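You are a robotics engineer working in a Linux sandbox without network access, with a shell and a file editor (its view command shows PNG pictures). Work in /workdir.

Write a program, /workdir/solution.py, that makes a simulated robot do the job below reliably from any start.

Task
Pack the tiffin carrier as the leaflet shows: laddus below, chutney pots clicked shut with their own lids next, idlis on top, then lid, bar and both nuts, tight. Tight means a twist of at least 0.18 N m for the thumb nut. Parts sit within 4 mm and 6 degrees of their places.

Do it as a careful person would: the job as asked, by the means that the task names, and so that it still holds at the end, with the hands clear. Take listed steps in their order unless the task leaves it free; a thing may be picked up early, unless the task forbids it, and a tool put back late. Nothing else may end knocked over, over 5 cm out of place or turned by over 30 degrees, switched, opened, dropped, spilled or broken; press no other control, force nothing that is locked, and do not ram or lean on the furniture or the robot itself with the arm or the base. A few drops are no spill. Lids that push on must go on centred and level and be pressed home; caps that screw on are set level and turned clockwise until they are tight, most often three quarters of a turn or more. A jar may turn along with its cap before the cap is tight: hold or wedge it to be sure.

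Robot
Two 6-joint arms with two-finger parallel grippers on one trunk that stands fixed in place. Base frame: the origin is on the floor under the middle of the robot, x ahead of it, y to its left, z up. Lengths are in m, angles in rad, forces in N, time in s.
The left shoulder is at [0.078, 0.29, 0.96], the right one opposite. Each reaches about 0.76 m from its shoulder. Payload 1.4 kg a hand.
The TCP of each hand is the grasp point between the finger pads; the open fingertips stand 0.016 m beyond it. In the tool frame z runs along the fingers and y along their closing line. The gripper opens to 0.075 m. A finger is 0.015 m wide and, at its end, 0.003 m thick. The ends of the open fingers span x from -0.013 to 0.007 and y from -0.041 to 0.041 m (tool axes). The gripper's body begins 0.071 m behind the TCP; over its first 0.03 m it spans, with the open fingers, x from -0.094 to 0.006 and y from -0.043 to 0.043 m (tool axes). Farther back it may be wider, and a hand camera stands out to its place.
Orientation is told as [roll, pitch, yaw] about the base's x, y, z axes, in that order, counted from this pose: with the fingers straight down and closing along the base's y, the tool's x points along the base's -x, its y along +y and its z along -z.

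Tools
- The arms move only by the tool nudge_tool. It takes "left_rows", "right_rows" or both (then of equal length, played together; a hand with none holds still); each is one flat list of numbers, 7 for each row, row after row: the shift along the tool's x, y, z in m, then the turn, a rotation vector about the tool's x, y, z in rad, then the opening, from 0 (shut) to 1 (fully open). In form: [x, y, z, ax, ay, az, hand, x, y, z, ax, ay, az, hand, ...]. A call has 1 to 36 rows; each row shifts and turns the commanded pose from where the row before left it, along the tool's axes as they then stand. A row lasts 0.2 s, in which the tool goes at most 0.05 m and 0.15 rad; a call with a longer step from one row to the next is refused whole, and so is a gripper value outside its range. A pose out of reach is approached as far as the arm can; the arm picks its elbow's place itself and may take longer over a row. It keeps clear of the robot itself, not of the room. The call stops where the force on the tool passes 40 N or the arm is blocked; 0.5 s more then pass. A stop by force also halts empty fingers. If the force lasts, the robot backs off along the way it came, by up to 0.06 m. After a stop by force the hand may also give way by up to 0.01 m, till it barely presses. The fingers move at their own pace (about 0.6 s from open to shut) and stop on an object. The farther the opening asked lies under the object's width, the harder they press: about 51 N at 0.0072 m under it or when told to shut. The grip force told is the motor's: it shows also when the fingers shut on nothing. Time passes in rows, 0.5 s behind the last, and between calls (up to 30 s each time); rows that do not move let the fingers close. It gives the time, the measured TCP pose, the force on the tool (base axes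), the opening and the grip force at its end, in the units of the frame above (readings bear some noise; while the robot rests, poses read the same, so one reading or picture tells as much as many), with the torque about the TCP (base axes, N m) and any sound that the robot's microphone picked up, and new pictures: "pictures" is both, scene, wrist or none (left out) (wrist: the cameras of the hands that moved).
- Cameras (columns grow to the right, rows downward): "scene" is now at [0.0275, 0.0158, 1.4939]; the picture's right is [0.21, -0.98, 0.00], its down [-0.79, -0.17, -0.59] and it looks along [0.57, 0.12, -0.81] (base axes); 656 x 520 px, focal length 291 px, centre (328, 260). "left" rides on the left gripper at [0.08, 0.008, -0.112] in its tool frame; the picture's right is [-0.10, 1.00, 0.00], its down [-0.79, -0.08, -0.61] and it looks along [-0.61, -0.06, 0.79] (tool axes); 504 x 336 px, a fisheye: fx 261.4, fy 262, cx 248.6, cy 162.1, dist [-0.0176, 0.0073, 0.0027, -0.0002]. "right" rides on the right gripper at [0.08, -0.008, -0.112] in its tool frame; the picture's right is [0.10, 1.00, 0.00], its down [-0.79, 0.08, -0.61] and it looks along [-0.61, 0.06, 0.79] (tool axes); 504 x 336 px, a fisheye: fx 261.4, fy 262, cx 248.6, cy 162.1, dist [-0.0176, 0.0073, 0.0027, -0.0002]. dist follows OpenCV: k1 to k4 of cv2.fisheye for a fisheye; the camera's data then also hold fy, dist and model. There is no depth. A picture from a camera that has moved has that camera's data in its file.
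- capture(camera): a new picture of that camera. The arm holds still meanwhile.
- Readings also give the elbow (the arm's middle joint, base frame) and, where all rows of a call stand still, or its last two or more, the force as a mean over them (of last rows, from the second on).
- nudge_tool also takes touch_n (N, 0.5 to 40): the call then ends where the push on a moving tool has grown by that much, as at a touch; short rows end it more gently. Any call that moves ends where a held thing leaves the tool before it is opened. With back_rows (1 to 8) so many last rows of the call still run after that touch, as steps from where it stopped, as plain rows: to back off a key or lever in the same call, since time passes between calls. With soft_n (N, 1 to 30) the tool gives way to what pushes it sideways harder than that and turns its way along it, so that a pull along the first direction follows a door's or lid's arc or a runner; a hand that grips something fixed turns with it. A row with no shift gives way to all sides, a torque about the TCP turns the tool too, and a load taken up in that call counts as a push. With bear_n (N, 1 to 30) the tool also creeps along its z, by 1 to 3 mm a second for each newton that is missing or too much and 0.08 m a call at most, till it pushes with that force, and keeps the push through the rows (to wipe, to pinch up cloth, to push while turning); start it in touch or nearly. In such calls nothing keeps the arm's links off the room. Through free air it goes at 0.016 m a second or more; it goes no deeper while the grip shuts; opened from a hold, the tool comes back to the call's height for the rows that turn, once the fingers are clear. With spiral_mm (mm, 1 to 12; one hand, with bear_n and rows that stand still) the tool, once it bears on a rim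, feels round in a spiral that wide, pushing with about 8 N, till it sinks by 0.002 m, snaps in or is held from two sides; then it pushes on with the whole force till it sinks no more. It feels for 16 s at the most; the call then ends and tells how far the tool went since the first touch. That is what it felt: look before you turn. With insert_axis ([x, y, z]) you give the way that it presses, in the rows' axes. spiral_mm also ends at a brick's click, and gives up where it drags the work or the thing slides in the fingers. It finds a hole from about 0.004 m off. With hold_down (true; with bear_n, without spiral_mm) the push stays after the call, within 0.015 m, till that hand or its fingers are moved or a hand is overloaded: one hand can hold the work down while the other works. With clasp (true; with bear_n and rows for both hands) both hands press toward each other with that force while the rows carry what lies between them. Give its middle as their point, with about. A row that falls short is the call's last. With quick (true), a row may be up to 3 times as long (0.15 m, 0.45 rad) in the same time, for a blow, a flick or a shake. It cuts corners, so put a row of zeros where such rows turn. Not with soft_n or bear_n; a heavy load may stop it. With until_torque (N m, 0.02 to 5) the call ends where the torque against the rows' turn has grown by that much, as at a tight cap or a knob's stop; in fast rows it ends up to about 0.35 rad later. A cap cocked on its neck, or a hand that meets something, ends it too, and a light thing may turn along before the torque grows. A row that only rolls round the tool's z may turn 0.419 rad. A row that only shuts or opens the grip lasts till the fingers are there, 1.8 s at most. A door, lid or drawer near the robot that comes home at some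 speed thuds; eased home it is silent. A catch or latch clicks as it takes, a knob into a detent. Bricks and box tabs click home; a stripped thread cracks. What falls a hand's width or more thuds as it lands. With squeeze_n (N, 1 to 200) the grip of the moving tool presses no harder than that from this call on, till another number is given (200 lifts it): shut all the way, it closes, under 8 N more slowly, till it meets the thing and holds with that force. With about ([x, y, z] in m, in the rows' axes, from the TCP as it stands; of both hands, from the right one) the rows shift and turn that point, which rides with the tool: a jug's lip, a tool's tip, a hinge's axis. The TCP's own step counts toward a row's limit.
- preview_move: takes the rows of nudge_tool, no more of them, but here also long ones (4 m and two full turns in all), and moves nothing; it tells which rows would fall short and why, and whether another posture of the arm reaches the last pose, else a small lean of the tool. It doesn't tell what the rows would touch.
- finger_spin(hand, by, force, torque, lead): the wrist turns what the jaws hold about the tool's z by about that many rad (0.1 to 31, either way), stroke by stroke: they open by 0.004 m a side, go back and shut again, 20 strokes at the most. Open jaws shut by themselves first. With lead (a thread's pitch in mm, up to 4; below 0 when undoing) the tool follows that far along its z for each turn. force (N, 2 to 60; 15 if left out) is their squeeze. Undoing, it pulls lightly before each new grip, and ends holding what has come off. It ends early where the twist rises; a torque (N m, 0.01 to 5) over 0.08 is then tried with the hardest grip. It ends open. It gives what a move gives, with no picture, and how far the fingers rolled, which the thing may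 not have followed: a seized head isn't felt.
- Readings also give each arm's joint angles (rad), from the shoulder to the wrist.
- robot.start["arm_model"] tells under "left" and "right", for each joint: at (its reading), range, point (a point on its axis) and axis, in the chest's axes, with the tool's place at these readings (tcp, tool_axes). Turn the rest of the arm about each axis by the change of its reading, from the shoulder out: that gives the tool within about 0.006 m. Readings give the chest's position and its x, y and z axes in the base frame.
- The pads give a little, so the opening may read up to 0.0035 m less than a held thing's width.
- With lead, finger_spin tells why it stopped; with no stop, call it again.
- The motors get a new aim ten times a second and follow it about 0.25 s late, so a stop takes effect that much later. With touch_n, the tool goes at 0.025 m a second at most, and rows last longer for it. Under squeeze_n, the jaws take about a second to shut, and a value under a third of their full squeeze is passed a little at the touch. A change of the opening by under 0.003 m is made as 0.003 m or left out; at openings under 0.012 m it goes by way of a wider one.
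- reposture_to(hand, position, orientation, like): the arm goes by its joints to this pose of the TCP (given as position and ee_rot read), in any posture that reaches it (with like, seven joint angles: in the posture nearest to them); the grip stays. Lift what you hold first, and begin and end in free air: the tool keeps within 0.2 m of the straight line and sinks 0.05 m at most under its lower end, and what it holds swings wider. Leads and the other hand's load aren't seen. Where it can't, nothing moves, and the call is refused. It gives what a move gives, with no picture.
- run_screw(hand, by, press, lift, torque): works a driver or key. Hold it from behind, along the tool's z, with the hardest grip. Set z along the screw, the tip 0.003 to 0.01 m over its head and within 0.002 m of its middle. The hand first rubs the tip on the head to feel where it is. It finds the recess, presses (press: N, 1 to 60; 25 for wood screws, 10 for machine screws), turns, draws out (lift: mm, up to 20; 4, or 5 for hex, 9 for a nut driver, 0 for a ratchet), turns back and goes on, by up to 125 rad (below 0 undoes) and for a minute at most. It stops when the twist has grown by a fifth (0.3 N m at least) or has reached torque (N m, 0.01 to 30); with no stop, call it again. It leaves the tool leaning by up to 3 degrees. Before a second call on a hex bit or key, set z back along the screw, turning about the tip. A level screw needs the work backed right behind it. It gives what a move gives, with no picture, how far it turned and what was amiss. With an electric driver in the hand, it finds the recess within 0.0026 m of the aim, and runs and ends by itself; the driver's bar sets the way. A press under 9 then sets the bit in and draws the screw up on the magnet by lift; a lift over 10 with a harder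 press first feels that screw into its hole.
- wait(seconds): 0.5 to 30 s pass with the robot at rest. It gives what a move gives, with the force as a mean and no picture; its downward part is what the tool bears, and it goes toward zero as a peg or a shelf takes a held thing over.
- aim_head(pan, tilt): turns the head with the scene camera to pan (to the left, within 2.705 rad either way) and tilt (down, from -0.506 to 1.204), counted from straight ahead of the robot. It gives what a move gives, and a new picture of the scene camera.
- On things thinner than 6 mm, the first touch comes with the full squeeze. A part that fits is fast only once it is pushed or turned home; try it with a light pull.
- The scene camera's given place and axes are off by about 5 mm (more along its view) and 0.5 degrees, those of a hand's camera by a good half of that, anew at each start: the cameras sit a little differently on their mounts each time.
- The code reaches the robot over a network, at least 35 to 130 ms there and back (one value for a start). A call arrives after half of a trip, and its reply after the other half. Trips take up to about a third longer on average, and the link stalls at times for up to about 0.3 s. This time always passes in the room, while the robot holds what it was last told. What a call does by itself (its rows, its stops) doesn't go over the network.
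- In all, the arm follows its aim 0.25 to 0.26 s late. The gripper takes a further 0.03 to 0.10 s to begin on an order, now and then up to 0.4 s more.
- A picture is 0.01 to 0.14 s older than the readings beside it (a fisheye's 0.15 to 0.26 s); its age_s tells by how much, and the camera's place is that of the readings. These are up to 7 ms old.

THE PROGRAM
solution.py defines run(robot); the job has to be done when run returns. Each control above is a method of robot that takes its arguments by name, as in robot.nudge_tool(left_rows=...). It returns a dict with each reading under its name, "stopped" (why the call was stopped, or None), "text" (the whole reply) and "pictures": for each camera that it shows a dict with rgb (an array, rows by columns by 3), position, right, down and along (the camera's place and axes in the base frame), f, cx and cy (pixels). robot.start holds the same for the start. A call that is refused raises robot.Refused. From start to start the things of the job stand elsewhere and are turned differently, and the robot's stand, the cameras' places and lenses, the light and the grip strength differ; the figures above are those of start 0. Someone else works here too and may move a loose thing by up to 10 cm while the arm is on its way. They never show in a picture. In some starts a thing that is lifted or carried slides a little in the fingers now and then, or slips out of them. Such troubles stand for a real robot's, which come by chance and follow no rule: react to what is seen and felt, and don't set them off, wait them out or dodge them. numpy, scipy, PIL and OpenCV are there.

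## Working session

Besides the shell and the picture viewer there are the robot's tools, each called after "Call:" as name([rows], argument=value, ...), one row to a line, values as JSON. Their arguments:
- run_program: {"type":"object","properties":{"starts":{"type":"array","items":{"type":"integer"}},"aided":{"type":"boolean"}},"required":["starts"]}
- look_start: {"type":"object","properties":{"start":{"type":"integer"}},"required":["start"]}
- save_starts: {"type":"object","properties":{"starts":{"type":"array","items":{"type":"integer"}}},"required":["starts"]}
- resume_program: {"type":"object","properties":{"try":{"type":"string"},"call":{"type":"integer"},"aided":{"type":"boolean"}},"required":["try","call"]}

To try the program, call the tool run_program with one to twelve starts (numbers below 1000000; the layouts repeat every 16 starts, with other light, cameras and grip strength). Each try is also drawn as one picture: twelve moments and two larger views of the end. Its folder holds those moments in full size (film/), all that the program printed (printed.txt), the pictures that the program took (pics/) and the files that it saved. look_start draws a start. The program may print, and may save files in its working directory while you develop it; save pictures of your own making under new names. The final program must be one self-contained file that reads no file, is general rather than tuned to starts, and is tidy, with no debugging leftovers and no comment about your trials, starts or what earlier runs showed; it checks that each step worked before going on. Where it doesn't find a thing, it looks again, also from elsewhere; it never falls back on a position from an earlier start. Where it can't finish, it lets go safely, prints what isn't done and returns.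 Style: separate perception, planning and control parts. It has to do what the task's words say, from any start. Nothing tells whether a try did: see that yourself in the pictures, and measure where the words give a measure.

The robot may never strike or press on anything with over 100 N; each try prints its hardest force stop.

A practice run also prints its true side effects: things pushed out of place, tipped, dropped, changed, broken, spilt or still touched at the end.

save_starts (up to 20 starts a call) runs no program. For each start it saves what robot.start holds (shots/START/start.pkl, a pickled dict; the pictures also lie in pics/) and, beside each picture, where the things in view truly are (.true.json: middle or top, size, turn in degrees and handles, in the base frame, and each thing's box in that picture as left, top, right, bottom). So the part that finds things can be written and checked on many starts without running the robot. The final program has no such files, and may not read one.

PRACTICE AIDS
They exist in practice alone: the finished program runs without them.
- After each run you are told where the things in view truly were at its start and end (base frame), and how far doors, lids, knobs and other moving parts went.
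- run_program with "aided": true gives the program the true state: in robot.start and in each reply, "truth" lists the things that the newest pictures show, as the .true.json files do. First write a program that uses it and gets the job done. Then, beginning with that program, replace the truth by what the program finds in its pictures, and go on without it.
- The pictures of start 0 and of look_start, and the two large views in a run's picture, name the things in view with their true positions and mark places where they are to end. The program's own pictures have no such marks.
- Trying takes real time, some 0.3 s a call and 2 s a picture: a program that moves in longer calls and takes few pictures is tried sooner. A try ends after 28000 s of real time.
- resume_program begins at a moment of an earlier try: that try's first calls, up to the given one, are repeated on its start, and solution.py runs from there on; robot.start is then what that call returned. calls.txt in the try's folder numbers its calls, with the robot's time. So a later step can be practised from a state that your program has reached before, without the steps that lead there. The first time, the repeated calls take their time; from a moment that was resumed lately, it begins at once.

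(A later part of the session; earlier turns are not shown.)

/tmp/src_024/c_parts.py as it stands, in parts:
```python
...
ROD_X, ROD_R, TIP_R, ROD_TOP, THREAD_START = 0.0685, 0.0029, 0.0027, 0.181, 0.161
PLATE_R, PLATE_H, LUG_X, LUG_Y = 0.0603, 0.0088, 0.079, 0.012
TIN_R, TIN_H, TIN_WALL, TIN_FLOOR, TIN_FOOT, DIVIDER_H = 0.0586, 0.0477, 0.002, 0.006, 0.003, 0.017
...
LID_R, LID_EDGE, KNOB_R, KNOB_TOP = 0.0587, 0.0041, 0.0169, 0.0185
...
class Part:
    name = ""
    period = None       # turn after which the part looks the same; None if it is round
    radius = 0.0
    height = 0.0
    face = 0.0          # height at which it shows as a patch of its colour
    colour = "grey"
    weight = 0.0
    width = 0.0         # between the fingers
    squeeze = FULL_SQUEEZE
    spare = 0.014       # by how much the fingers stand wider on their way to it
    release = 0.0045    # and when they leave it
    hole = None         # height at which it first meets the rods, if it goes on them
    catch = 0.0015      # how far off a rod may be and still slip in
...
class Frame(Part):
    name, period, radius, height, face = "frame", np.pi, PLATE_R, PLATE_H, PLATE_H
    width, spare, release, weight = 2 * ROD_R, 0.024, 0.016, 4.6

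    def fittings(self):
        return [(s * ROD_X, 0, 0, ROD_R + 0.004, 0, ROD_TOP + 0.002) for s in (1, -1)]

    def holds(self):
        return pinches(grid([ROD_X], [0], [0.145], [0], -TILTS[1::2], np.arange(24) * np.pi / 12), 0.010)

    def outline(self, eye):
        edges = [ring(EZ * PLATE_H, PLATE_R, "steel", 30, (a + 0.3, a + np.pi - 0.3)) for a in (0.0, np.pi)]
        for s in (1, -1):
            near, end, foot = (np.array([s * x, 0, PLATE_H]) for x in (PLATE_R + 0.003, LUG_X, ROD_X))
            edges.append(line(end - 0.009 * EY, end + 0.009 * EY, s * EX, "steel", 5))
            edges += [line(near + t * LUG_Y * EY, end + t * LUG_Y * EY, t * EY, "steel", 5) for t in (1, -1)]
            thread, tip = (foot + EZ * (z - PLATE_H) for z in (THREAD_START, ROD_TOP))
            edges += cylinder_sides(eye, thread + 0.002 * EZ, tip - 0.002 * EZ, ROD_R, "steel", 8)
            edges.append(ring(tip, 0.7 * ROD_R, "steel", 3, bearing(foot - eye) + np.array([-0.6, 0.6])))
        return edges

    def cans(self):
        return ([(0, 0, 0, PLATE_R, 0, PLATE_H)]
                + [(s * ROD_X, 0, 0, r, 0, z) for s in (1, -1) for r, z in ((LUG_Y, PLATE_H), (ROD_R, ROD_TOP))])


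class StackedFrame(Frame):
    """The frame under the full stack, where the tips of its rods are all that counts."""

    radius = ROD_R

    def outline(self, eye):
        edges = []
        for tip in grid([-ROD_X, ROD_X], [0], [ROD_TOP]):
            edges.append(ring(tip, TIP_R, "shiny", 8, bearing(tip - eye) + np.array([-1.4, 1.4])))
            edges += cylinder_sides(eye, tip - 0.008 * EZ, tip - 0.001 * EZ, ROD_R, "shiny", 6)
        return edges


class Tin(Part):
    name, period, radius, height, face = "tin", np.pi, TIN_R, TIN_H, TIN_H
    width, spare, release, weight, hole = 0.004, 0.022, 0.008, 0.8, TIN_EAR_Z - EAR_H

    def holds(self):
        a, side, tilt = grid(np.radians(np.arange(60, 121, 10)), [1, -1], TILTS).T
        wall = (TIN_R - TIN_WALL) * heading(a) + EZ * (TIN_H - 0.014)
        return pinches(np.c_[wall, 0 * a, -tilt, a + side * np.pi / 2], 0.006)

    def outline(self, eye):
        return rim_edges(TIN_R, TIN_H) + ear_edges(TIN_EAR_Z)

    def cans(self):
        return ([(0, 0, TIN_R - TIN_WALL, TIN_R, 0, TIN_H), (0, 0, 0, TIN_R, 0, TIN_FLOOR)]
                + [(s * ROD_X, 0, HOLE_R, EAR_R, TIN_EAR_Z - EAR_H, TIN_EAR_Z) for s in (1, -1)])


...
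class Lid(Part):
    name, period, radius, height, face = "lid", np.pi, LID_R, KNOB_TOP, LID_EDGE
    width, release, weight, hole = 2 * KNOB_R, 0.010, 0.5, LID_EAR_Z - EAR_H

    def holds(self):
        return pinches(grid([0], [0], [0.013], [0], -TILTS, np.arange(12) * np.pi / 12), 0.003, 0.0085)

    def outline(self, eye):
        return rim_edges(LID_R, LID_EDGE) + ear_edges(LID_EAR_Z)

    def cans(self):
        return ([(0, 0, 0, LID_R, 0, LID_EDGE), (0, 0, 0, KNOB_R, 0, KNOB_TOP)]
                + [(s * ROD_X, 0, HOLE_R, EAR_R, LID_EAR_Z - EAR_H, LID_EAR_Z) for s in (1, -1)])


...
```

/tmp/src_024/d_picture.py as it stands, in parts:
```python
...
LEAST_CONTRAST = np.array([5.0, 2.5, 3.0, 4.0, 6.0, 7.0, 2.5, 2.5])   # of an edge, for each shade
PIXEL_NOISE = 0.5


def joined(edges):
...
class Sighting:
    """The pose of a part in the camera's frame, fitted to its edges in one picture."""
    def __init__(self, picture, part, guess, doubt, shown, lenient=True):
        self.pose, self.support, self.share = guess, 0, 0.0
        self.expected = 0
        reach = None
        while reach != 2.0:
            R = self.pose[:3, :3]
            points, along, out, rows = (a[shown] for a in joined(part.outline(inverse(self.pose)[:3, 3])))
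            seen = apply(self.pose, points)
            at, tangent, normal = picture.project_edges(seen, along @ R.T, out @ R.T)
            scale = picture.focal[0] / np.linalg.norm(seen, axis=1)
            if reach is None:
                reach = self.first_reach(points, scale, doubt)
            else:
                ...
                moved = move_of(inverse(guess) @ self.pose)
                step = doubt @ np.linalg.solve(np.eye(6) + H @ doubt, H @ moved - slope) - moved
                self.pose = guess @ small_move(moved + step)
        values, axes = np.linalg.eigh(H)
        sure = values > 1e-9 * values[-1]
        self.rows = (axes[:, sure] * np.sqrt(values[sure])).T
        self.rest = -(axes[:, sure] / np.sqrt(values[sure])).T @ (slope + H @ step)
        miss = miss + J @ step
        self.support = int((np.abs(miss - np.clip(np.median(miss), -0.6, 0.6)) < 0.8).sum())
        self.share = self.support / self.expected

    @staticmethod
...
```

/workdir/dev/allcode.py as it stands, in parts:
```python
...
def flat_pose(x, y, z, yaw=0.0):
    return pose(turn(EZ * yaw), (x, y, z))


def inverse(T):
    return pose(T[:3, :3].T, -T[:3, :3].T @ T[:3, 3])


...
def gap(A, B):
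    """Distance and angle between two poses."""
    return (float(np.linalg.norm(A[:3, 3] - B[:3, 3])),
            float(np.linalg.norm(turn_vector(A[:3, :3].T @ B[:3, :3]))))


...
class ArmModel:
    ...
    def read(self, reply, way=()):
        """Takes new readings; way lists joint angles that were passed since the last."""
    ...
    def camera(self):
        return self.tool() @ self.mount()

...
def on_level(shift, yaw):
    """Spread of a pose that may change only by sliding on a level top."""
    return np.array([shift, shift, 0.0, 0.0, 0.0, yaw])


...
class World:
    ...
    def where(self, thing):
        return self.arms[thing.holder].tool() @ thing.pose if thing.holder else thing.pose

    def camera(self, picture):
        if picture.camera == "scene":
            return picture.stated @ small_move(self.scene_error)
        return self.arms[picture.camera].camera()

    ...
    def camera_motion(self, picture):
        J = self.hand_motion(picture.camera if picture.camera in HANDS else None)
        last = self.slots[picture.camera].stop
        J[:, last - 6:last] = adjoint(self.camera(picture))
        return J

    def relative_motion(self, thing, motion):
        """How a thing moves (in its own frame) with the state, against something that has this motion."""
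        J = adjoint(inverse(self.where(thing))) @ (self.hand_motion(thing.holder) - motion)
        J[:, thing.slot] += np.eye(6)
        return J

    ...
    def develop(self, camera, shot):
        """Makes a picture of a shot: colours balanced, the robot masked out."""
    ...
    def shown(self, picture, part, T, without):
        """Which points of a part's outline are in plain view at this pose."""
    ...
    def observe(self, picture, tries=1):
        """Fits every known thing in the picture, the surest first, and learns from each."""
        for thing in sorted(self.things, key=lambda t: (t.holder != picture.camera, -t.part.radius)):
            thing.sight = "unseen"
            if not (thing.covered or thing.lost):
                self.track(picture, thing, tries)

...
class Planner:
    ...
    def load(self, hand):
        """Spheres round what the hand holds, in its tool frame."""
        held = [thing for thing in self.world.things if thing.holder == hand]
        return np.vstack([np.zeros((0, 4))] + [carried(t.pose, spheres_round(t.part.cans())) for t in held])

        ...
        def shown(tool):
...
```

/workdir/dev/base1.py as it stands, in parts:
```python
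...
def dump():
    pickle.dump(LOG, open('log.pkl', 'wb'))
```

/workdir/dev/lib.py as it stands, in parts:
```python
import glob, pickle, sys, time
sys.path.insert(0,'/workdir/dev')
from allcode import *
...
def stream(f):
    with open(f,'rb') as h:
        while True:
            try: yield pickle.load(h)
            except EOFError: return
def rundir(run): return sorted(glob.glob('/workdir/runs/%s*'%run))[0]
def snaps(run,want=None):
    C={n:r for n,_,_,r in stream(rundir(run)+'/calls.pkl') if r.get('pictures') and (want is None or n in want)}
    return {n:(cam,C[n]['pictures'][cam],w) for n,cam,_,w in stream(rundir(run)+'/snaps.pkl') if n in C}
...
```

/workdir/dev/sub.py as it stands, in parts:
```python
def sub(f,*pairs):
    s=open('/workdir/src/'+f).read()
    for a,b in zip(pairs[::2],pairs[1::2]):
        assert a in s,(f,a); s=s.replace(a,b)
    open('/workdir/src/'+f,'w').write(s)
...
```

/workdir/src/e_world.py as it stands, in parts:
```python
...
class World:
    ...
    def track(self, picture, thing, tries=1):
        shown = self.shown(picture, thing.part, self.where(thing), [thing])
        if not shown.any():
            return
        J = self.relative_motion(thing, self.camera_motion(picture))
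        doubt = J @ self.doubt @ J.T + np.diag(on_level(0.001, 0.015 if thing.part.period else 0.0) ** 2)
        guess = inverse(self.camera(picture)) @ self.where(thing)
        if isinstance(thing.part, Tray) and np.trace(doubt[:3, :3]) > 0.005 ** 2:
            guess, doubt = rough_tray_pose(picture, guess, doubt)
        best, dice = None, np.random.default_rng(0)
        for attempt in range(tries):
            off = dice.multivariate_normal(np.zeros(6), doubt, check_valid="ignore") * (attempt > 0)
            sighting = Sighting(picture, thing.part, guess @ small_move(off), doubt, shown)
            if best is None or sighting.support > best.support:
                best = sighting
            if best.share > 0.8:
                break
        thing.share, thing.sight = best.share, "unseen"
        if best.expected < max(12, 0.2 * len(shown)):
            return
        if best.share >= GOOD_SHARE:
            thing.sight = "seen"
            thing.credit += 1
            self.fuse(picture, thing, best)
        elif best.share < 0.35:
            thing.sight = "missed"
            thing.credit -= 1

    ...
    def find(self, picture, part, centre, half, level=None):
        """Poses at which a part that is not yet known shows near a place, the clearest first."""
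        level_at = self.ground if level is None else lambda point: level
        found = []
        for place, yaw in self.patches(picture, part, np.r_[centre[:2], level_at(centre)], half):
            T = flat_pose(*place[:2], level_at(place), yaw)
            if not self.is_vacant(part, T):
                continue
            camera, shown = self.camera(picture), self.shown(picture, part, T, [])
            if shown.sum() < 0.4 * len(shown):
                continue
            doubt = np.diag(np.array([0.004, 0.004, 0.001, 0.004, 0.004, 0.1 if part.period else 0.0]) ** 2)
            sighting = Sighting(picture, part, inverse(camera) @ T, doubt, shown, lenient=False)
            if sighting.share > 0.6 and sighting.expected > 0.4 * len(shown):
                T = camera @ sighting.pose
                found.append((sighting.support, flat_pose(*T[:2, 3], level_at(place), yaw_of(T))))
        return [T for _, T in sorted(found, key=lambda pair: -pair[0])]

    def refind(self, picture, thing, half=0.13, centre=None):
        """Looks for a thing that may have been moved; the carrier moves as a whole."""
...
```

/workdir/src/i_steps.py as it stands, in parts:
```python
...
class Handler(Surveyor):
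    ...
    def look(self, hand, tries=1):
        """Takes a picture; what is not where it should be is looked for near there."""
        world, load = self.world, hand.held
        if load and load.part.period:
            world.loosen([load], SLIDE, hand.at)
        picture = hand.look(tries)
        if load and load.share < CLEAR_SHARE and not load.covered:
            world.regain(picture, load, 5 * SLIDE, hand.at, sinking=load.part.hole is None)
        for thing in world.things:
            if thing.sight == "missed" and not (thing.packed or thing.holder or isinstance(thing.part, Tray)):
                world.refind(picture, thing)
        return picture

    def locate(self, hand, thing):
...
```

```bash
cd /workdir && export OMP_NUM_THREADS=1 OPENBLAS_NUM_THREADS=1 && python3 - <<'E'
import sys; sys.path.insert(0,'/workdir/dev')
from sub import *
sub('d_picture.py', '''        self.expected = 0
        reach = None''', '''        self.expected = 0
        self.marks_expected, self.marks_share = 0, 0.0      # the same for the edges that tell how it is turned
        reach = None''',
'''        self.support = int((np.abs(miss - np.clip(np.median(miss), -0.6, 0.6)) < 0.8).sum())
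        self.share = self.support / self.expected
''', '''        agreeing = np.abs(miss - np.clip(np.median(miss), -0.6, 0.6)) < 0.8
        self.support = int(agreeing.sum())
        self.share = self.support / self.expected
        marks = np.flatnonzero(shown) >= part.plain
        self.marks_expected = int((marks & free).sum())
        self.marks_share = agreeing[marks[found]].sum() / max(self.marks_expected, 1)
''')
sub('c_parts.py', '''    radius = 0.0
    height = 0.0
''', '''    plain = 0           # how many points at the head of its outline do not tell how it is turned
    radius = 0.0
    height = 0.0
''', '''    name, period, radius, height, face = "frame", np.pi, PLATE_R, PLATE_H, PLATE_H
''', '''    name, period, plain, radius, height, face = "frame", np.pi, 60, PLATE_R, PLATE_H, PLATE_H
''', '''    radius = ROD_R

''', '''    plain, radius = 0, ROD_R

''', '''    name, period, radius, height, face = "tin", np.pi, TIN_R, TIN_H, TIN_H
''', '''    name, period, plain, radius, height, face = "tin", np.pi, 72, TIN_R, TIN_H, TIN_H
''', '''    name, period, radius, height, face = "lid", np.pi, LID_R, KNOB_TOP, LID_EDGE
''', '''    name, period, plain, radius, height, face = "lid", np.pi, 72, LID_R, KNOB_TOP, LID_EDGE
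''')
E
./build.sh dev steps
cat > dev/ears.py <<'E'
exec(open('/workdir/dev/lib.py').read())
out=[]
for run in sys.argv[2:]:
    C={n:r['pictures'] for n,_,_,r in stream(rundir(run)+'/calls.pkl') if r.get('pictures')}
    for n,cam,_,w in stream(rundir(run)+'/snaps.pkl'):
        if n not in C or not any(t.part.plain for t in w.things): continue
        p=w.develop(cam,C[n][cam]); w.observe(p,1)
        for t in w.things:
            if not t.part.plain or t.covered or t.lost or t.sight=='unseen': continue
            row=[]
            for a in (0,.5,1.4):
                T=w.where(t)@flat_pose(0,0,0,a); sh=w.shown(p,t.part,T,[t])
                if not sh.any(): row+=[0,0,0,0]; continue
                J=w.relative_motion(t,w.camera_motion(p)); doubt=J@w.doubt@J.T+np.diag(on_level(.001,.015)**2)
                s=Sighting(p,t.part,inverse(w.camera(p))@T,doubt,sh); row+=[s.expected,s.share,s.marks_expected,s.marks_share]
            out.append((run,n,cam,type(t.part).__name__,'held' if t.holder else 'packed' if t.packed else 'loose',gap(w.camera(p),w.where(t))[0],*row))
pickle.dump(out,open(sys.argv[1],'wb'))
E
(python3 dev/ears.py /tmp/e1.pkl 027_start18 027_start19 027_start20 &  python3 dev/ears.py /tmp/e2.pkl 027_start21 027_start23 027_start24; wait) 2>&1 | tail; ls -la /tmp/e?.pkl
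```

```text
-rw-r--r-- 1 agent agent 153550 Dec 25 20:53 /tmp/e1.pkl
-rw-r--r-- 1 agent agent 166478 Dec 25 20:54 /tmp/e2.pkl
```

```bash
cd /workdir && cat > dev/ears2.py <<'E'
import pickle, numpy as np, sys
R=sum((pickle.load(open(f,'rb')) for f in sys.argv[1:]),[])
np.set_printoptions(precision=2,suppress=True,linewidth=200)
for kind in (('Tin','DividedTin','PotTin'),('Lid',),('Frame',)):
  for st in ('loose','held','packed'):
    for lo,hi in ((0,.22),(.22,.35),(.35,2)):
        A=np.array([r[6:] for r in R if r[3] in kind and r[4]==st and lo<=r[5]<hi],float)
        if len(A)==0: continue
        g=A[(A[:,1]>=.5)&(A[:,2]>=12)]; b=np.vstack([A[:,4:8],A[:,8:12]]); nb=len(b); b=b[(b[:,1]>=.5)&(b[:,0]>12)]; b2=b[b[:,2]>=12]
        print(kind[0],st,lo,len(A),'seen',(A[:,1]>=.5).sum(),'w/ears',len(g),'ear share right',np.percentile(g[:,3],[0,2,10,50]) if len(g) else '', '| wrong seen %d/%d w/ears %d'%(len(b),nb,len(b2)),np.percentile(b2[:,3],[50,90,98,100]) if len(b2) else '')
E
python3 dev/ears2.py /tmp/e1.pkl /tmp/e2.pkl
```

```text
Tin loose 0 37 seen 37 w/ears 37 ear share right [0.39 0.4  0.45 0.75] | wrong seen 47/74 w/ears 47 [0.11 0.2  0.24 0.26]
Tin loose 0.22 83 seen 83 w/ears 82 ear share right [0.36 0.46 0.61 0.85] | wrong seen 136/166 w/ears 118 [0.11 0.2  0.31 0.39]
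Tin loose 0.35 280 seen 278 w/ears 262 ear share right [0.   0.38 0.46 0.61] | wrong seen 403/560 w/ears 343 [0.05 0.24 0.36 0.54]
Tin held 0 186 seen 184 w/ears 184 ear share right [0.37 0.47 0.54 0.69] | wrong seen 197/372 w/ears 197 [0.09 0.22 0.29 0.32]
Tin packed 0 152 seen 152 w/ears 140 ear share right [0.34 0.46 0.6  0.82] | wrong seen 122/304 w/ears 114 [0.11 0.21 0.31 0.36]
Tin packed 0.22 344 seen 342 w/ears 317 ear share right [0.27 0.47 0.63 0.87] | wrong seen 296/688 w/ears 249 [0.11 0.33 0.59 0.86]
Tin packed 0.35 105 seen 94 w/ears 77 ear share right [0.2  0.26 0.35 0.59] | wrong seen 81/210 w/ears 51 [0.19 0.56 0.71 0.75]
Lid loose 0 49 seen 49 w/ears 49 ear share right [0.71 0.82 0.9  1.  ] | wrong seen 67/98 w/ears 59 [0.   0.   0.1  0.11]
Lid loose 0.22 16 seen 16 w/ears 16 ear share right [0.61 0.62 0.77 1.  ] | wrong seen 26/32 w/ears 25 [0.   0.05 0.09 0.09]
Lid loose 0.35 126 seen 126 w/ears 117 ear share right [0.14 0.32 0.39 0.61] | wrong seen 134/252 w/ears 73 [0.1  0.21 0.34 0.5 ]
Lid held 0 46 seen 46 w/ears 46 ear share right [0.32 0.33 0.47 0.62] | wrong seen 18/92 w/ears 18 [0.14 0.19 0.24 0.25]
Lid packed 0 156 seen 156 w/ears 29 ear share right [0.62 0.64 0.68 0.77] | wrong seen 154/312 w/ears 110 [0.04 0.11 0.17 0.19]
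Lid packed 0.22 129 seen 129 w/ears 0 ear share right  | wrong seen 46/258 w/ears 46 [0.1  0.18 0.22 0.22]
Lid packed 0.35 12 seen 12 w/ears 0 ear share right  | wrong seen 1/24 w/ears 1 [0.14 0.14 0.14 0.14]
Frame held 0.22 92 seen 20 w/ears 20 ear share right [0.65 0.66 0.69 0.88] | wrong seen 8/184 w/ears 8 [0.11 0.25 0.32 0.34]
Frame packed 0 25 seen 24 w/ears 23 ear share right [0.53 0.55 0.58 0.75] | wrong seen 35/50 w/ears 35 [0.07 0.21 0.25 0.25]
Frame packed 0.22 475 seen 467 w/ears 429 ear share right [0.12 0.34 0.51 0.76] | wrong seen 248/950 w/ears 217 [0.08 0.29 0.46 0.62]
Frame packed 0.35 225 seen 219 w/ears 203 ear share right [0.33 0.44 0.56 0.78] | wrong seen 236/450 w/ears 188 [0.11 0.34 0.52 0.6 ]
```

```bash
cd /workdir && python3 - <<'E'
import sys; sys.path.insert(0,'/workdir/dev')
from sub import *
sub('d_picture.py', '''        self.expected = 0
        self.marks_expected, self.marks_share = 0, 0.0      # the same for the edges that tell how it is turned
''', '''        self.expected = self.marks = 0      # points in view, and those of them that tell how it is turned
''',
'''        marks = np.flatnonzero(shown) >= part.plain
        self.marks_expected = int((marks & free).sum())
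        self.marks_share = agreeing[marks[found]].sum() / max(self.marks_expected, 1)
''', '''        telling = np.flatnonzero(shown) >= part.plain
        self.marks, matched = int((telling & free).sum()), int(agreeing[telling[found]].sum())
        if self.marks >= FEWEST_POINTS and matched < 0.28 * self.marks:
            self.share = matched / self.marks
''', '''PIXEL_NOISE = 0.5
''', '''PIXEL_NOISE = 0.5
FEWEST_POINTS = 12      # of an outline, from which anything can be told
''')
sub('e_world.py', 'if best.expected < max(12, 0.2 * len(shown)):', 'if best.expected < max(FEWEST_POINTS, 0.2 * len(shown)):',
 'if sighting.share > 0.6 and sighting.expected > 0.4 * len(shown):', 'if sighting.share > 0.6 and sighting.expected > 0.4 * len(shown) and sighting.marks >= FEWEST_POINTS:')
sub('i_steps.py', '''        for thing in world.things:
            if thing.sight == "missed" and not (thing.packed or thing.holder or isinstance(thing.part, Tray)):
                world.refind(picture, thing)
''', '''        for thing in world.things:
            loose = not (thing.packed or thing.holder or isinstance(thing.part, Tray))
            if loose and thing.sight == "missed" and gap(hand.at, thing.pose)[0] < 0.25:
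                world.refind(picture, thing)
''')
E
grep -n "STEP 6" runs/027_start17/log.txt; sed -n '/STEP 6/,$p' runs/027_start17/log.txt | grep -v pulse\ | cut -c1-200 | head -90
```

```text
129:[110] STEP 6 laddu 1
[110] STEP 6 laddu 1
[111]   move l 26 [140. 480. 989.] err [ 0.  -0.2 -0.7] 0.3deg dq [ 3.  2.  2. -1.  4.  3.] bend 1.65 F [0.6, -0.4, -0.2] w 12.1
[112]   move r 15 [ 276. -212.  811.] err [-0.2 -1.2  0.1] 0.4deg dq [-0. -4.  5. -2.  6.  2.] bend 2.17 F [-2.0, -0.2, -1.2] w 48.1
[113] look r cam 1.2mm 0.20deg tra:89 fra:100 lad:100 idl:96 idl:70 idl:97 redC:100 greC:100 red:82 bar:84 lad:97 lad:100 lad:100 div:83
[113]   settle True 0 pulses [ 0.1  0.   0.   3.3  4.5 -0. ] -> [ 0.1  0.   0.   3.3  4.5 -0. ]
[114]   move r 7 [ 276. -211.  776.] err [-0.1 -0.7 -0.3] 0.3deg dq [ 0. -1.  4. -5.  4.  2.] bend 2.22 F [-1.4, -0.4, -1.2] w 48.1
[114]   settle True 0 pulses [ 0.4 -0.1 -0.6 -0.   2.1 -0.6] -> [ 0.4 -0.1 -0.6 -0.   2.1 -0.6]
[115] look r cam 0.5mm 0.19deg tra:100 fra:100 lad:97 idl:95 idl:88 idl:67 redC:77 greC:100 red:87 lad:97 lad:88 lad:100 div:77
[117]   move r 7 [ 278. -212.  813.] err [ 1.3 -0.2  1.5] 0.1deg dq [-3. -2. -6.  6. -0. -2.] bend 2.16 F [-0.6, 0.8, 0.6] w 32.9
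[118] look r cam 0.6mm 0.11deg tra:93 fra:100 lad:100 idl:93 idl:97 redC:100 greC:100 red:73 bar:92 nut:61 lad:95(0.6,0.2) lad:100 lad:100 div:83
[120]    >> nudge_tool stopped in row 12 (right hand): the held thing left the tool; the commanded pose is now the measured one ['stopped in row 12 (right hand): the held thing left the tool; the comm
[120] the right hand was stopped: stopped in row 12 (right hand): the held thing left the tool; the commanded pose is now the measured one
[123]   LOCATE laddu
[124]   move r 22 [252.  18. 866.] err [ 0.1 -1.1 -1.4] 0.5deg dq [-3.  6. -3.  5. -4. -4.] bend 1.50 F [0.2, 0.3, -0.1] w 12.1
[125] look r cam 1.5mm 0.23deg tra:100 fra:86 idl:97 redC:100 gre:100 bar:98 lad:73(9.1,0.0) div:89(1.0,0.5)
[126]   move r 18 [ 276. -140.  809.] err [-0.7 -0.4 -1.4] 0.4deg dq [-3.  2.  5. -7. -6. -6.] bend 1.95 F [0.0, -0.4, -0.5] w 48.1
[127] look r cam 0.7mm 0.17deg tra:98 fra:92 lad:100 idl:80 idl:93 idl:85 idl:97 redC:100 red:89 lad:100 lad:100 div:91
[127]   settle True 0 pulses [ 0.6  0.4  0.  -5.7 -4.4 -3.6] -> [ 0.6  0.4  0.  -5.7 -4.4 -3.6]
[128]   move r 7 [ 277. -139.  778.] err [0.7 0.7 1.7] 0.3deg dq [ 0. -5. -3.  4.  0.  3.] bend 1.99 F [-1.0, 0.2, -0.3] w 48.1
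[134]   settle True 6 pulses [-0.7 -0.7 -2.7 -1.9  2.5  2.9] -> [-0.3 -0.3  0.3  3.  -1.  -2. ]
[135] look r cam 0.5mm 0.06deg tra:98 fra:100 lad:100 idl:69 idl:90 idl:97 redC:57 red:79 nut:64 lad:100 lad:97 div:79
[137]   move r 7 [ 276. -141.  807.] err [-1.1 -1.  -2.4] 0.4deg dq [-1.  7.  3. -4. -0. -1.] bend 1.95 F [-0.2, -0.7, -1.8] w 32.9
[138] look r cam 0.2mm 0.08deg tra:97 fra:100 lad:100 idl:67 idl:100 idl:81 idl:97 redC:100 greC!23 red:95 nut:86 lad:100(0.5,0.2) lad:100 div:97
[140]   move r 50 [308.  74. 838.] err [-1.4 -0.   0.3] 0.3deg dq [ 1. -1. -1.  5. -4. -3.] bend 1.09 F [0.3, -1.0, -1.0] w 32.9
[141] look r cam 0.1mm 0.08deg tra:100 tra:100 fra:80 lad:97 idl:100 idl:100 lad!30 lad:95(0.2,0.0) div:89 div:91
[141]   settle True 0 pulses [ 1.1  0.5 -0.3  1.5 -2.6 -2.8] -> [ 1.1  0.5 -0.3  1.5 -2.6 -2.8]
[142]   move r 10 [310.  75. 791.] err [ 0.7 -0.3 -1.7] 0.2deg dq [-1.  4. -1. -3.  1.  3.] bend 1.15 F [-0.1, 1.4, -1.0] w 32.9
[143] look r cam 0.4mm 0.08deg tra:100 fra:86 lad:100 idl:97 div:70
[143]   settle True 0 pulses [-0.3  0.   0.5  0.4  0.3  1.2] -> [-0.3  0.   0.5  0.4  0.3  1.2]
[144]   move r 3 [309.  75. 785.] err [ 0.1 -0.4 -0.3] 0.1deg dq [-0. -2.  4. -4.  1.  0.] bend 1.16 F [-1.2, -1.4, -1.1] w 32.9
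[144]   settle True 0 pulses [-0.1  0.4  0.3 -0.7  1.   0.7] -> [-0.1  0.4  0.3 -0.7  1.   0.7]
[144]   LEAVE laddu [-0.2  0.4  0.7 -1.   0.8 -0.7]
[147]   move r 11 [310.  76. 839.] err [0.3 0.8 1.3] 0.1deg dq [  1.   4. -13.  11.   1.   0.] bend 1.07 F [2.3, 3.6, 1.0] w 38.0
[148] look r cam 0.5mm 0.10deg tra:100 tra:100 fra:63 lad:100 idl:92 idl:97 lad!23 lad:100(4.1,0.1) div:87 div:97
[148]   APPROVE laddu [ 0.1  4.5  0.4 -0.   0.  -0. ] 1.00
[148] CHECKPOINT 6
[148] TRUE frame [274.  67.] -30.0| tin(-1,2,z9,y0) laddu(23,19,z10,t16) laddu(-20,29,z5,t99)
[148] STEP 7 laddu 2
[149]   move r 24 [280. -75. 808.] err [ 0.1 -0.7 -0.6] 0.4deg dq [ 1.  4. -4.  5.  6. -3.] bend 1.87 F [1.3, -0.2, -0.8] w 47.9
[150] look r cam 1.1mm 0.11deg tra:100 fra:100 lad:94 idl:90 gre:97 div:81
[150]   settle True 0 pulses [-0.7  1.1  0.   5.   1.1 -2.4] -> [-0.7  1.1  0.   5.   1.1 -2.4]
[151]   move r 7 [281. -74. 776.] err [1.5 0.5 0.9] 0.6deg dq [-1. -5.  3. -8.  2.  5.] bend 1.91 F [-0.4, 0.3, -0.6] w 47.9
[152]   settle True 1 pulses [-1.3 -0.6 -2.1 -4.3  6.2  5.3] -> [-0.3 -0.8 -1.  -6.   1.1  2.6]
[153] look r cam 0.3mm 0.06deg tra:100 fra:97 lad:84 idl:100 idl:83 gre:100 div!31
[155]   move r 7 [279. -74. 808.] err [-0.8 -1.1 -0.3] 0.0deg dq [-1. -4.  7. -3.  0. -1.] bend 1.88 F [-1.1, 0.1, -0.7] w 32.8
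[156] look r cam 0.3mm 0.07deg tra:100 lad:95(0.4,0.1) idl:87 gre:100 div:68 div:70
[157]   move r 21 [273.  95. 838.] err [1.3 1.1 1.4] 0.3deg dq [-0.  1. -7.  3.  2. -1.] bend 1.31 F [0.9, 2.1, -0.9] w 32.8
[158] look r cam 1.6mm 0.11deg tra:94 lad:71(0.6,0.1) lad:54(5.1,0.0) lad:81 div:90
[160]   settle True 2 pulses [-3.  -0.9 -1.4  0.6  5.4  0.5] -> [-0.2 -0.7 -0.1  2.2 -1.5  0.6]
[161]   move r 10 [274. 104. 809.] err [ 2.9  9.3 16.7] 2.6deg dq [  2. -31. -11.  -4. -12.   7.] bend 1.37 F [-1.0, -2.5, 5.9] w 32.8
[162] look r cam 0.9mm 0.14deg tra:100 lad!25 lad:66 div:63 div:80
[164]   settle False 2 pulses [ -3.2 -10.8 -18.9 -43.9  14.    2.6] -> [ -3.2 -10.6 -19.  -44.6  15.5  -1.6]
[165]   move r 8 [275. 104. 807.] err [ 3.3  9.  22. ] 2.7deg dq [ -2. -42. -16.  13. -18.   3.] bend 1.37 F [-3.1, -5.2, 7.8] w 32.8
[167]   settle False 2 pulses [ -3.3 -10.2 -22.8 -45.   10.5  -2.4] -> [ -2.4 -10.9 -23.5 -47.4  11.4  -7. ]
[167] the laddu does not get to its place
[168]   move r 7 [273. 104. 838.] err [-0.5 -0.3 -0.1] 0.3deg dq [ 0.  2. -3.  5. -1.  2.] bend 1.33 F [0.7, 0.4, -1.2] w 32.9
[169]   move r 5 [270.  93. 836.] err [-1.6 -0.6 -0.5] 0.4deg dq [ 2.  1.  0.  4. -1.  2.] bend 1.33 F [-1.1, -1.6, -0.9] w 32.9
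[170] look r cam 0.6mm 0.09deg tra:94 lad!0(0.1,0.0) lad:81 div:97
[171]   settle True 1 pulses [ 1.7  1.7  1.2  5.7 -4.5 -0.3] -> [-0.7  0.2 -2.7 -2.2  8.2  1.8]
[172]   move r 10 [272. 104. 806.] err [ 1.   8.6 14.2] 2.5deg dq [ -0. -27.  -6.  -8. -24.   8.] bend 1.37 F [-2.8, -3.6, 3.7] w 32.9
[173] look r cam 1.1mm 0.04deg tra:93 lad!31 lad:62 div:63 div:74
[175]   settle False 2 pulses [  0.3 -10.5 -16.4 -45.   -0.3  -0.2] -> [ -1.  -10.3 -16.6 -47.8   4.   -5.9]
[176]   move r 8 [272. 104. 803.] err [ 0.7  8.8 17.6] 2.6deg dq [  1. -35.  -8.   2. -22.   3.] bend 1.38 F [-2.1, -2.9, 5.8] w 32.9
[178]   settle False 2 pulses [ -0.6 -10.  -18.3 -44.2   4.6  -6.4] -> [ -0.9  -9.9 -18.7 -47.1   5.5 -12.7]
[178] the laddu does not get to its place
[179]   move r 8 [272. 104. 835.] err [-0.3 -0.2 -0.2] 0.2deg dq [-0.  1. -1.  2. -1.  1.] bend 1.33 F [1.1, 1.1, -0.1] w 32.9
[180]   move r 24 [280. -72. 810.] err [0.6 0.7 0.3] 0.1deg dq [ 0.  1. -3.  1. -1. -0.] bend 1.87 F [1.0, 0.6, -0.7] w 32.9
[181] look r cam 0.4mm 0.07deg tra:100 idl:93 gre:100 div:68 div:58
[182]   move r 6 [280. -72. 783.] err [0.2 0.6 0.9] 0.5deg dq [ 2. -7.  6. -8.  1.  2.] bend 1.91 F [-2.4, -1.6, 0.4] w 32.9
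[183] look r cam 0.8mm 0.07deg tra:100 idl:100 idl:87 gre:100 div:81 div:61
[183]   settle True 0 pulses [-0.8 -0.2 -2.  -4.   7.8  1.4] -> [-0.8 -0.2 -2.  -4.   7.8  1.4]
[184]   move r 4 [280. -72. 772.] err [1.1 0.3 0.1] 0.3deg dq [-1. -2.  2. -7.  0.  1.] bend 1.91 F [2.8, 0.6, -0.9] w 32.9
[187]   move r 10 [282. -71. 831.] err [1.5 0.9 1.6] 0.8deg dq [-0. -9.  4. -9.  1. -0.] bend 1.84 F [-1.6, -1.3, 0.2] w 38.0
[187]   LOCATE laddu
[188]   move r 19 [256. -54. 855.] err [-0.6  0.8  0. ] 0.4deg dq [ 1. -5.  5. -7. -4.  2.] bend 1.64 F [-0.5, -0.9, -1.1] w 38.0
[189] look r cam 0.8mm 0.23deg tra:93 fra:81 lad:100(2.5,0.0) idl:93 idl:100 idl:96 idl:92 redC:100 greC:98 red:95 gre:100 bar:94 nut:93 nut:91 div:75
[190]   move r 20 [280. -73. 809.] err [0.5 0.6 0.4] 0.3deg dq [ 0. -0. -1. -2. -0.  7.] bend 1.87 F [-0.7, 1.0, 0.9] w 48.1
[191] look r cam 0.4mm 0.07deg tra:100 fra:97 lad:100 idl:83 gre:100 div:62 div:76
[191]   settle True 0 pulses [-0.  -0.4  0.  -3.9 -0.9  2.6] -> [-0.  -0.4  0.  -3.9 -0.9  2.6]
[192]   move r 7 [279. -76. 773.] err [-0.7 -1.7 -1.7] 0.3deg dq [-1.  1.  7. -7.  4.  3.] bend 1.91 F [0.0, 0.3, -1.1] w 48.1
[195]   settle True 3 pulses [0.7 1.6 0.7 4.2 0.6 3.3] -> [-0.1 -0.3  0.1 -1.1  7.   0.2]
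[196] look r cam 0.8mm 0.05deg tra:100 fra:97 lad:81 idl:95 idl:90 gre:100 div!26 div:55
[198]   move r 7 [280. -75. 810.] err [ 0.3 -0.6  0.5] 0.2deg dq [-2.  0. -3.  6.  0.  0.] bend 1.87 F [1.2, 0.3, -1.0] w 32.9
[199] look r cam 0.2mm 0.03deg tra:100 lad:100(0.6,0.2) idl:87 gre:98 div:69
[200]   move r 19 [271.  91. 833.] err [-1.  -1.8 -1.8] 0.4deg dq [ 0.  2.  4.  2.  1. -2.] bend 1.32 F [-0.1, -1.2, -1.7] w 32.9
[201] look r cam 0.7mm 0.05deg tra:97 lad:90(0.4,0.0) lad:69 div:97
[202]   settle True 1 pulses [ 0.6  2.1  1.5  8.2 -3.3 -0.6] -> [-1.2 -0.6 -1.   0.   2.3  0.2]
[203]   move r 10 [273. 101. 809.] err [ 1.6  7.4 18.1] 2.1deg dq [ -2. -30. -20.  19. -23.  10.] bend 1.35 F [-1.5, -1.8, 6.0] w 32.9
[204] look r cam 0.4mm 0.14deg tra:100 lad!29 lad:66 div:64 div:82
[206]   settle False 2 pulses [ -0.1  -9.2 -20.2 -38.5  -5.    2.6] -> [  0.2  -9.3 -20.2 -39.2  -2.6  -2.7]
```

```bash
cd /workdir && grep -l "left the tool\|slipped" runs/*/log.txt; for f in $(grep -l "left the tool\|slipped" runs/*/log.txt); do echo == $f; grep -B6 -m3 "the held thing left the tool; the commanded pose is now the measured one$\|slipped" $f | grep -v ">>" | cut -c1-170; done 2>/dev/null | head -120; ls runs | wc -l; cat dev/slides.py | head -30
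```

```text
runs/017_start5/log.txt
runs/019_start2/log.txt
runs/022_start8/log.txt
runs/023_start0/log.txt
runs/023_start6/log.txt
runs/024_start10/log.txt
runs/024_start14/log.txt
runs/027_start17/log.txt
runs/027_start23/log.txt
== runs/017_start5/log.txt
[245]      pulse [ 0.  -2.1 -4.5 -6.   1.2 -1. ] got [  0.7 -13.1   3.1 -13.9   0.6  -0.9]
[245]   settle False 2 pulses [-1.4 -0.6 -2.2 -3.7  3.7  0.4] -> [-1.3 -0.9 -3.4 -4.9 12.4 -1.4]
[246] look r cam 1.2mm 0.08deg tra:100 fra:70 idl:93 idl:93 redC:100 bar:83 gre:85 pot:58
[248]   move r 7 [ 525. -168.  805.] err [ 1.   0.3 -2. ] 0.2deg dq [ 0.  3.  2. -9.  1.  0.] bend 0.89 F [4.9, 1.1, 0.5] w 41.4
[249] look r cam 0.8mm 0.09deg tra:100 fra:87 idl:100 idl:90 redC:100 bar:82 gre:100(0.4,0.1) pot:73
[250] the right hand was stopped: stopped in row 7 (right hand): the held thing left the tool; the commanded pose is now the measured one
== runs/019_start2/log.txt
== runs/022_start8/log.txt
[525] look r cam 0.6mm 0.07deg tra:100 tra:100 fra:92 idl:71 idl:87 bar:98 div:76
[526]   move r 10 [366. -55. 870.] err [1.2 4.9 1.4] 1.4deg dq [  0.  -3.  -2. -13. -16.   8.] bend 1.24 F [0.9, 1.2, 0.6] w 44.6
[527]      pulse [-2.1  2.7  5.1  8.9 11.9 -9.5] got [ 0.4  0.2  0.1 -0.  -0.7 -2.5]
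[528]      pulse [-2.5  2.5  5.   8.9 12.4 -7.1] got [ 1.4  0.4 -0.5  1.5  1.7 -0.6]
[528]   settle False 2 pulses [ -1.1  -4.8  -2.2 -23.5   3.1   5.7] -> [ -0.9  -4.8  -2.1 -21.7   2.7   1.9]
[529] look r cam 1.0mm 0.07deg tra:100 fra:95(0.9,0.3) idl!0(1.1,0.3) idl:67(1.6,0.3) idl:85(0.8,0.3) bar:95 div:77(1.3,0.2)
[531] the idli slipped out of the right hand
== runs/023_start0/log.txt
[288]   move r 7 [579. -52. 770.] err [-1.5 -0.5 -1. ] 0.4deg dq [-0. -0.  3.  3. -1.  2.] bend 0.81 F [1.8, 0.4, -0.6] w 54.6
[289]      pulse [ 0.   0.   0.  -6.   0.  -3.1] got [-1.3 -0.7  0.9 -1.1 -0.9 -2.1]
[290]      pulse [ 0.   1.2  0.  -7.   0.   0. ] got [ 0.3  0.5  0.4 -3.6  0.1  1. ]
[290]   settle True 2 pulses [ 1.5  0.5  0.1  0.3 -6.7  1.1] -> [ 0.8  0.3 -0.  -1.4 -3.1  0.3]
[291] look r cam 0.7mm 0.04deg tra:95 fra:57 idl:83 idl:59 redC:81 gre:70 bar:76
[293] the right hand was stopped: stopped in row 6 (right hand): the held thing left the tool; the commanded pose is now the measured one
[295] the green pot slipped out of the right hand
--
[323]      pulse [ 0.  -6.1  0.   3.   2.1  0. ] got [  1.8 -21.7  -0.9   1.2   3.8   0.1]
[324]      pulse [ 0.  14.5  2.8  0.   3.9 -1.6] got [-2.2 16.3  6.7 -0.5  4.8 -0.8]
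[325]      pulse [ 0.  -3.5  0.  -4.7 -3.4  0. ] got [-1.9 -2.9  0.6 -3.9 -5.6  0.6]
[325]   settle True 5 pulses [-0.3  1.2 -2.6 -3.3  1.4  2.5] -> [ 0.6  0.6  0.4 -2.4  1.6  1.7]
[326] look r cam 1.9mm 0.13deg tra:70 fra:51 idl:91 idl:100 idl:93 redC:95 greC:100 red:57 bar:76 nut:73 nut:75 idl:83 pot!34
[328] the right hand was stopped: stopped in row 9 (right hand): the held thing left the tool; the commanded pose is now the measured one
== runs/023_start6/log.txt
[74]      pulse [ 0.   3.8  0.   0.   3.5 -2.5] got [ 1.2  2.2  2.9 -1.7  4.1 -3.8]
[74]   settle True 1 pulses [-0.2 -0.4 -1.9 -1.6  3.6  1. ] -> [ 0.1 -0.   0.1  2.3  1.3 -1.8]
[75] look r cam 0.4mm 0.06deg tra:95 tra:100 fra:94 idl:100 idl:100 redC:100 greC:100 gre:100 bar:98 nut:94 div:79 pot:80 div:74
[77]   move r 7 [474. -76. 913.] err [-3.2 -1.6 -6.6] 1.1deg dq [-0.  5. 17. -2. -1. -1.] bend 0.73 F [-4.7, -3.3, -8.7] w 5.4
[78] look r cam 0.7mm 0.21deg tra:100 tra:100 fra:94(20.8,7.0) idl:100 idl:100 redC:100 greC:97 gre:100 bar:95 nut:95 div:86 pot:81 div:81
[79] the right hand was stopped: stopped in row 19 (right hand): the held thing left the tool; the commanded pose is now the measured one
== runs/024_start10/log.txt
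[263]      pulse [ 0.   1.1  0.  -3.6  3.7  0. ] got [  2.    0.8  -0.1 -10.3   1.   -0.6]
[264]      pulse [0.  0.  1.2 5.3 5.9 3. ] got [ 0.4  0.  -0.4  3.5  4.   6.1]
[265]      pulse [ 0.   0.   1.6  1.9  2.8 -3.4] got [ 0.1 -0.1  0.1  2.1  3.5 -0.5]
[265]   settle True 3 pulses [ 0.7 -0.6 -0.4 -2.8 -4.3 -1.1] -> [-0.4 -0.  -0.4  5.3  0.1  2.4]
[266] look r cam 1.2mm 0.08deg tra:91 idl:83 idl:93 idl:74 redC:91 greC:96 red:93 nut:57 pot:76
[268] the right hand was stopped: stopped in row 9 (right hand): the held thing left the tool; the commanded pose is now the measured one
[270] the red pot slipped out of the right hand
== runs/024_start14/log.txt
[1074] the left hand cannot reach that far
[1077]   move r 9 [362. -54. 934.] err [  0.    0.6 -50.5] 0.1deg dq [   1.   11.  187. -199.    0.    1.] bend 1.43 F [0.9, 0.6, -3.1] w 36.2
[1079] the left hand was stopped: stopped in row 12 (left hand): the held thing left the tool; the commanded pose is now the measured one
== runs/027_start17/log.txt
[114]   move r 7 [ 276. -211.  776.] err [-0.1 -0.7 -0.3] 0.3deg dq [ 0. -1.  4. -5.  4.  2.] bend 2.22 F [-1.4, -0.4, -1.2] w 48.1
[114]   settle True 0 pulses [ 0.4 -0.1 -0.6 -0.   2.1 -0.6] -> [ 0.4 -0.1 -0.6 -0.   2.1 -0.6]
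[115] look r cam 0.5mm 0.19deg tra:100 fra:100 lad:97 idl:95 idl:88 idl:67 redC:77 greC:100 red:87 lad:97 lad:88 lad:100 div:77
[117]   move r 7 [ 278. -212.  813.] err [ 1.3 -0.2  1.5] 0.1deg dq [-3. -2. -6.  6. -0. -2.] bend 2.16 F [-0.6, 0.8, 0.6] w 32.9
[118] look r cam 0.6mm 0.11deg tra:93 fra:100 lad:100 idl:93 idl:97 redC:100 greC:100 red:73 bar:92 nut:61 lad:95(0.6,0.2) lad:100 lad:100 div:83
[120] the right hand was stopped: stopped in row 12 (right hand): the held thing left the tool; the commanded pose is now the measured one
== runs/027_start23/log.txt
[322]   settle True 1 pulses [  3.    4.2   0.    5.4  -3.8 -45.7] -> [  2.6  -1.3  -0.1  -0.8  -3.1 -42.3]
[323]   move l 8 [312.  86. 891.] err [-0.2  0.8 -1. ] 0.2deg dq [ 0. -1.  5. -4.  3. -1.] bend 1.54 F [-2.1, 0.4, -1.2] w 24.6
[324]      pulse [ 0.   0.   0.  -3.2 -2.9  0. ] got [-1.9 -0.7  0.9 -4.5 -1.6 -1.4]
[324]   settle True 1 pulses [ 0.4 -0.8  0.  -2.6  0.6  0.6] -> [-0.5 -0.4  0.1  1.   3.3  1.1]
[325] look l cam 0.4mm 0.11deg tra:95 fra:96 lad:90 idl!0 gre:75 bar:77 lad:100
[327] the left hand was stopped: stopped in row 7 (left hand): the held thing left the tool; the commanded pose is now the measured one
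66
from lib import *
import os
NM={'green pot':'chutney pot','red pot':'chutney pot','green pot lid':'pot lid','red pot lid':'pot lid','lid':'tiffin lid','bar':'carrying bar','nut':'thumb nut','frame':'tiffin frame'}
def one(run):
    d=rundir(run); out=[]; cnt=0
    try:
        C={n:r['truth'] for n,_,_,r in stream(d+'/calls.pkl') if r.get('pictures') and r.get('truth')}; last=None
        for n,cam,_,w in stream(d+'/snaps.pkl'):
            held=[t for t in w.things if t.holder==cam]
            if not held or n not in C: last=None; continue
            t=held[0]; c=apply(w.where(t),EZ*t.part.height/2)
            tr=[x for x in C[n] if NM.get(t.part.name,t.part.name).split()[-1] in x['name'] and np.linalg.norm(np.array(x['centre'])-c)<.03]
            if not tr: continue
            tr=min(tr,key=lambda x:np.linalg.norm(np.array(x['centre'])-c)); T=w.arms[cam].tool(); loc=apply(inverse(T),tr['centre']); cnt+=1
            if last and last[0]==t.slot.start:
                dl=loc-last[1]
                if abs((T[:3,:3]@dl)[2])>.0028 or np.linalg.norm(dl)>.003 and gap(T,last[4])[0]<.06: out.append('%s %d-%d %s tool%s world%s tilt %s>%s hand %.2f z%.0f'%(run,last[3],n,t,(dl*1e3).round(1),(about(2,-hand_coordinates(T)[5])@T[:3,:3]@dl*1e3).round(1),last[2],tr['tilt'],hand_coordinates(T)[4],(c[2]-.74)*1e3))
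            last=(t.slot.start,loc,tr["tilt"],n,T)
    except Exception as e: out.append('%s %r'%(run,e))
    return '\n'.join(out)
if __name__=='__main__':
    for l in multiprocessing.Pool(2).imap(one,[os.path.basename(d) for d in sorted(glob.glob('/workdir/runs/0[12][0-9]*'))]):
        if l: print(l)
```

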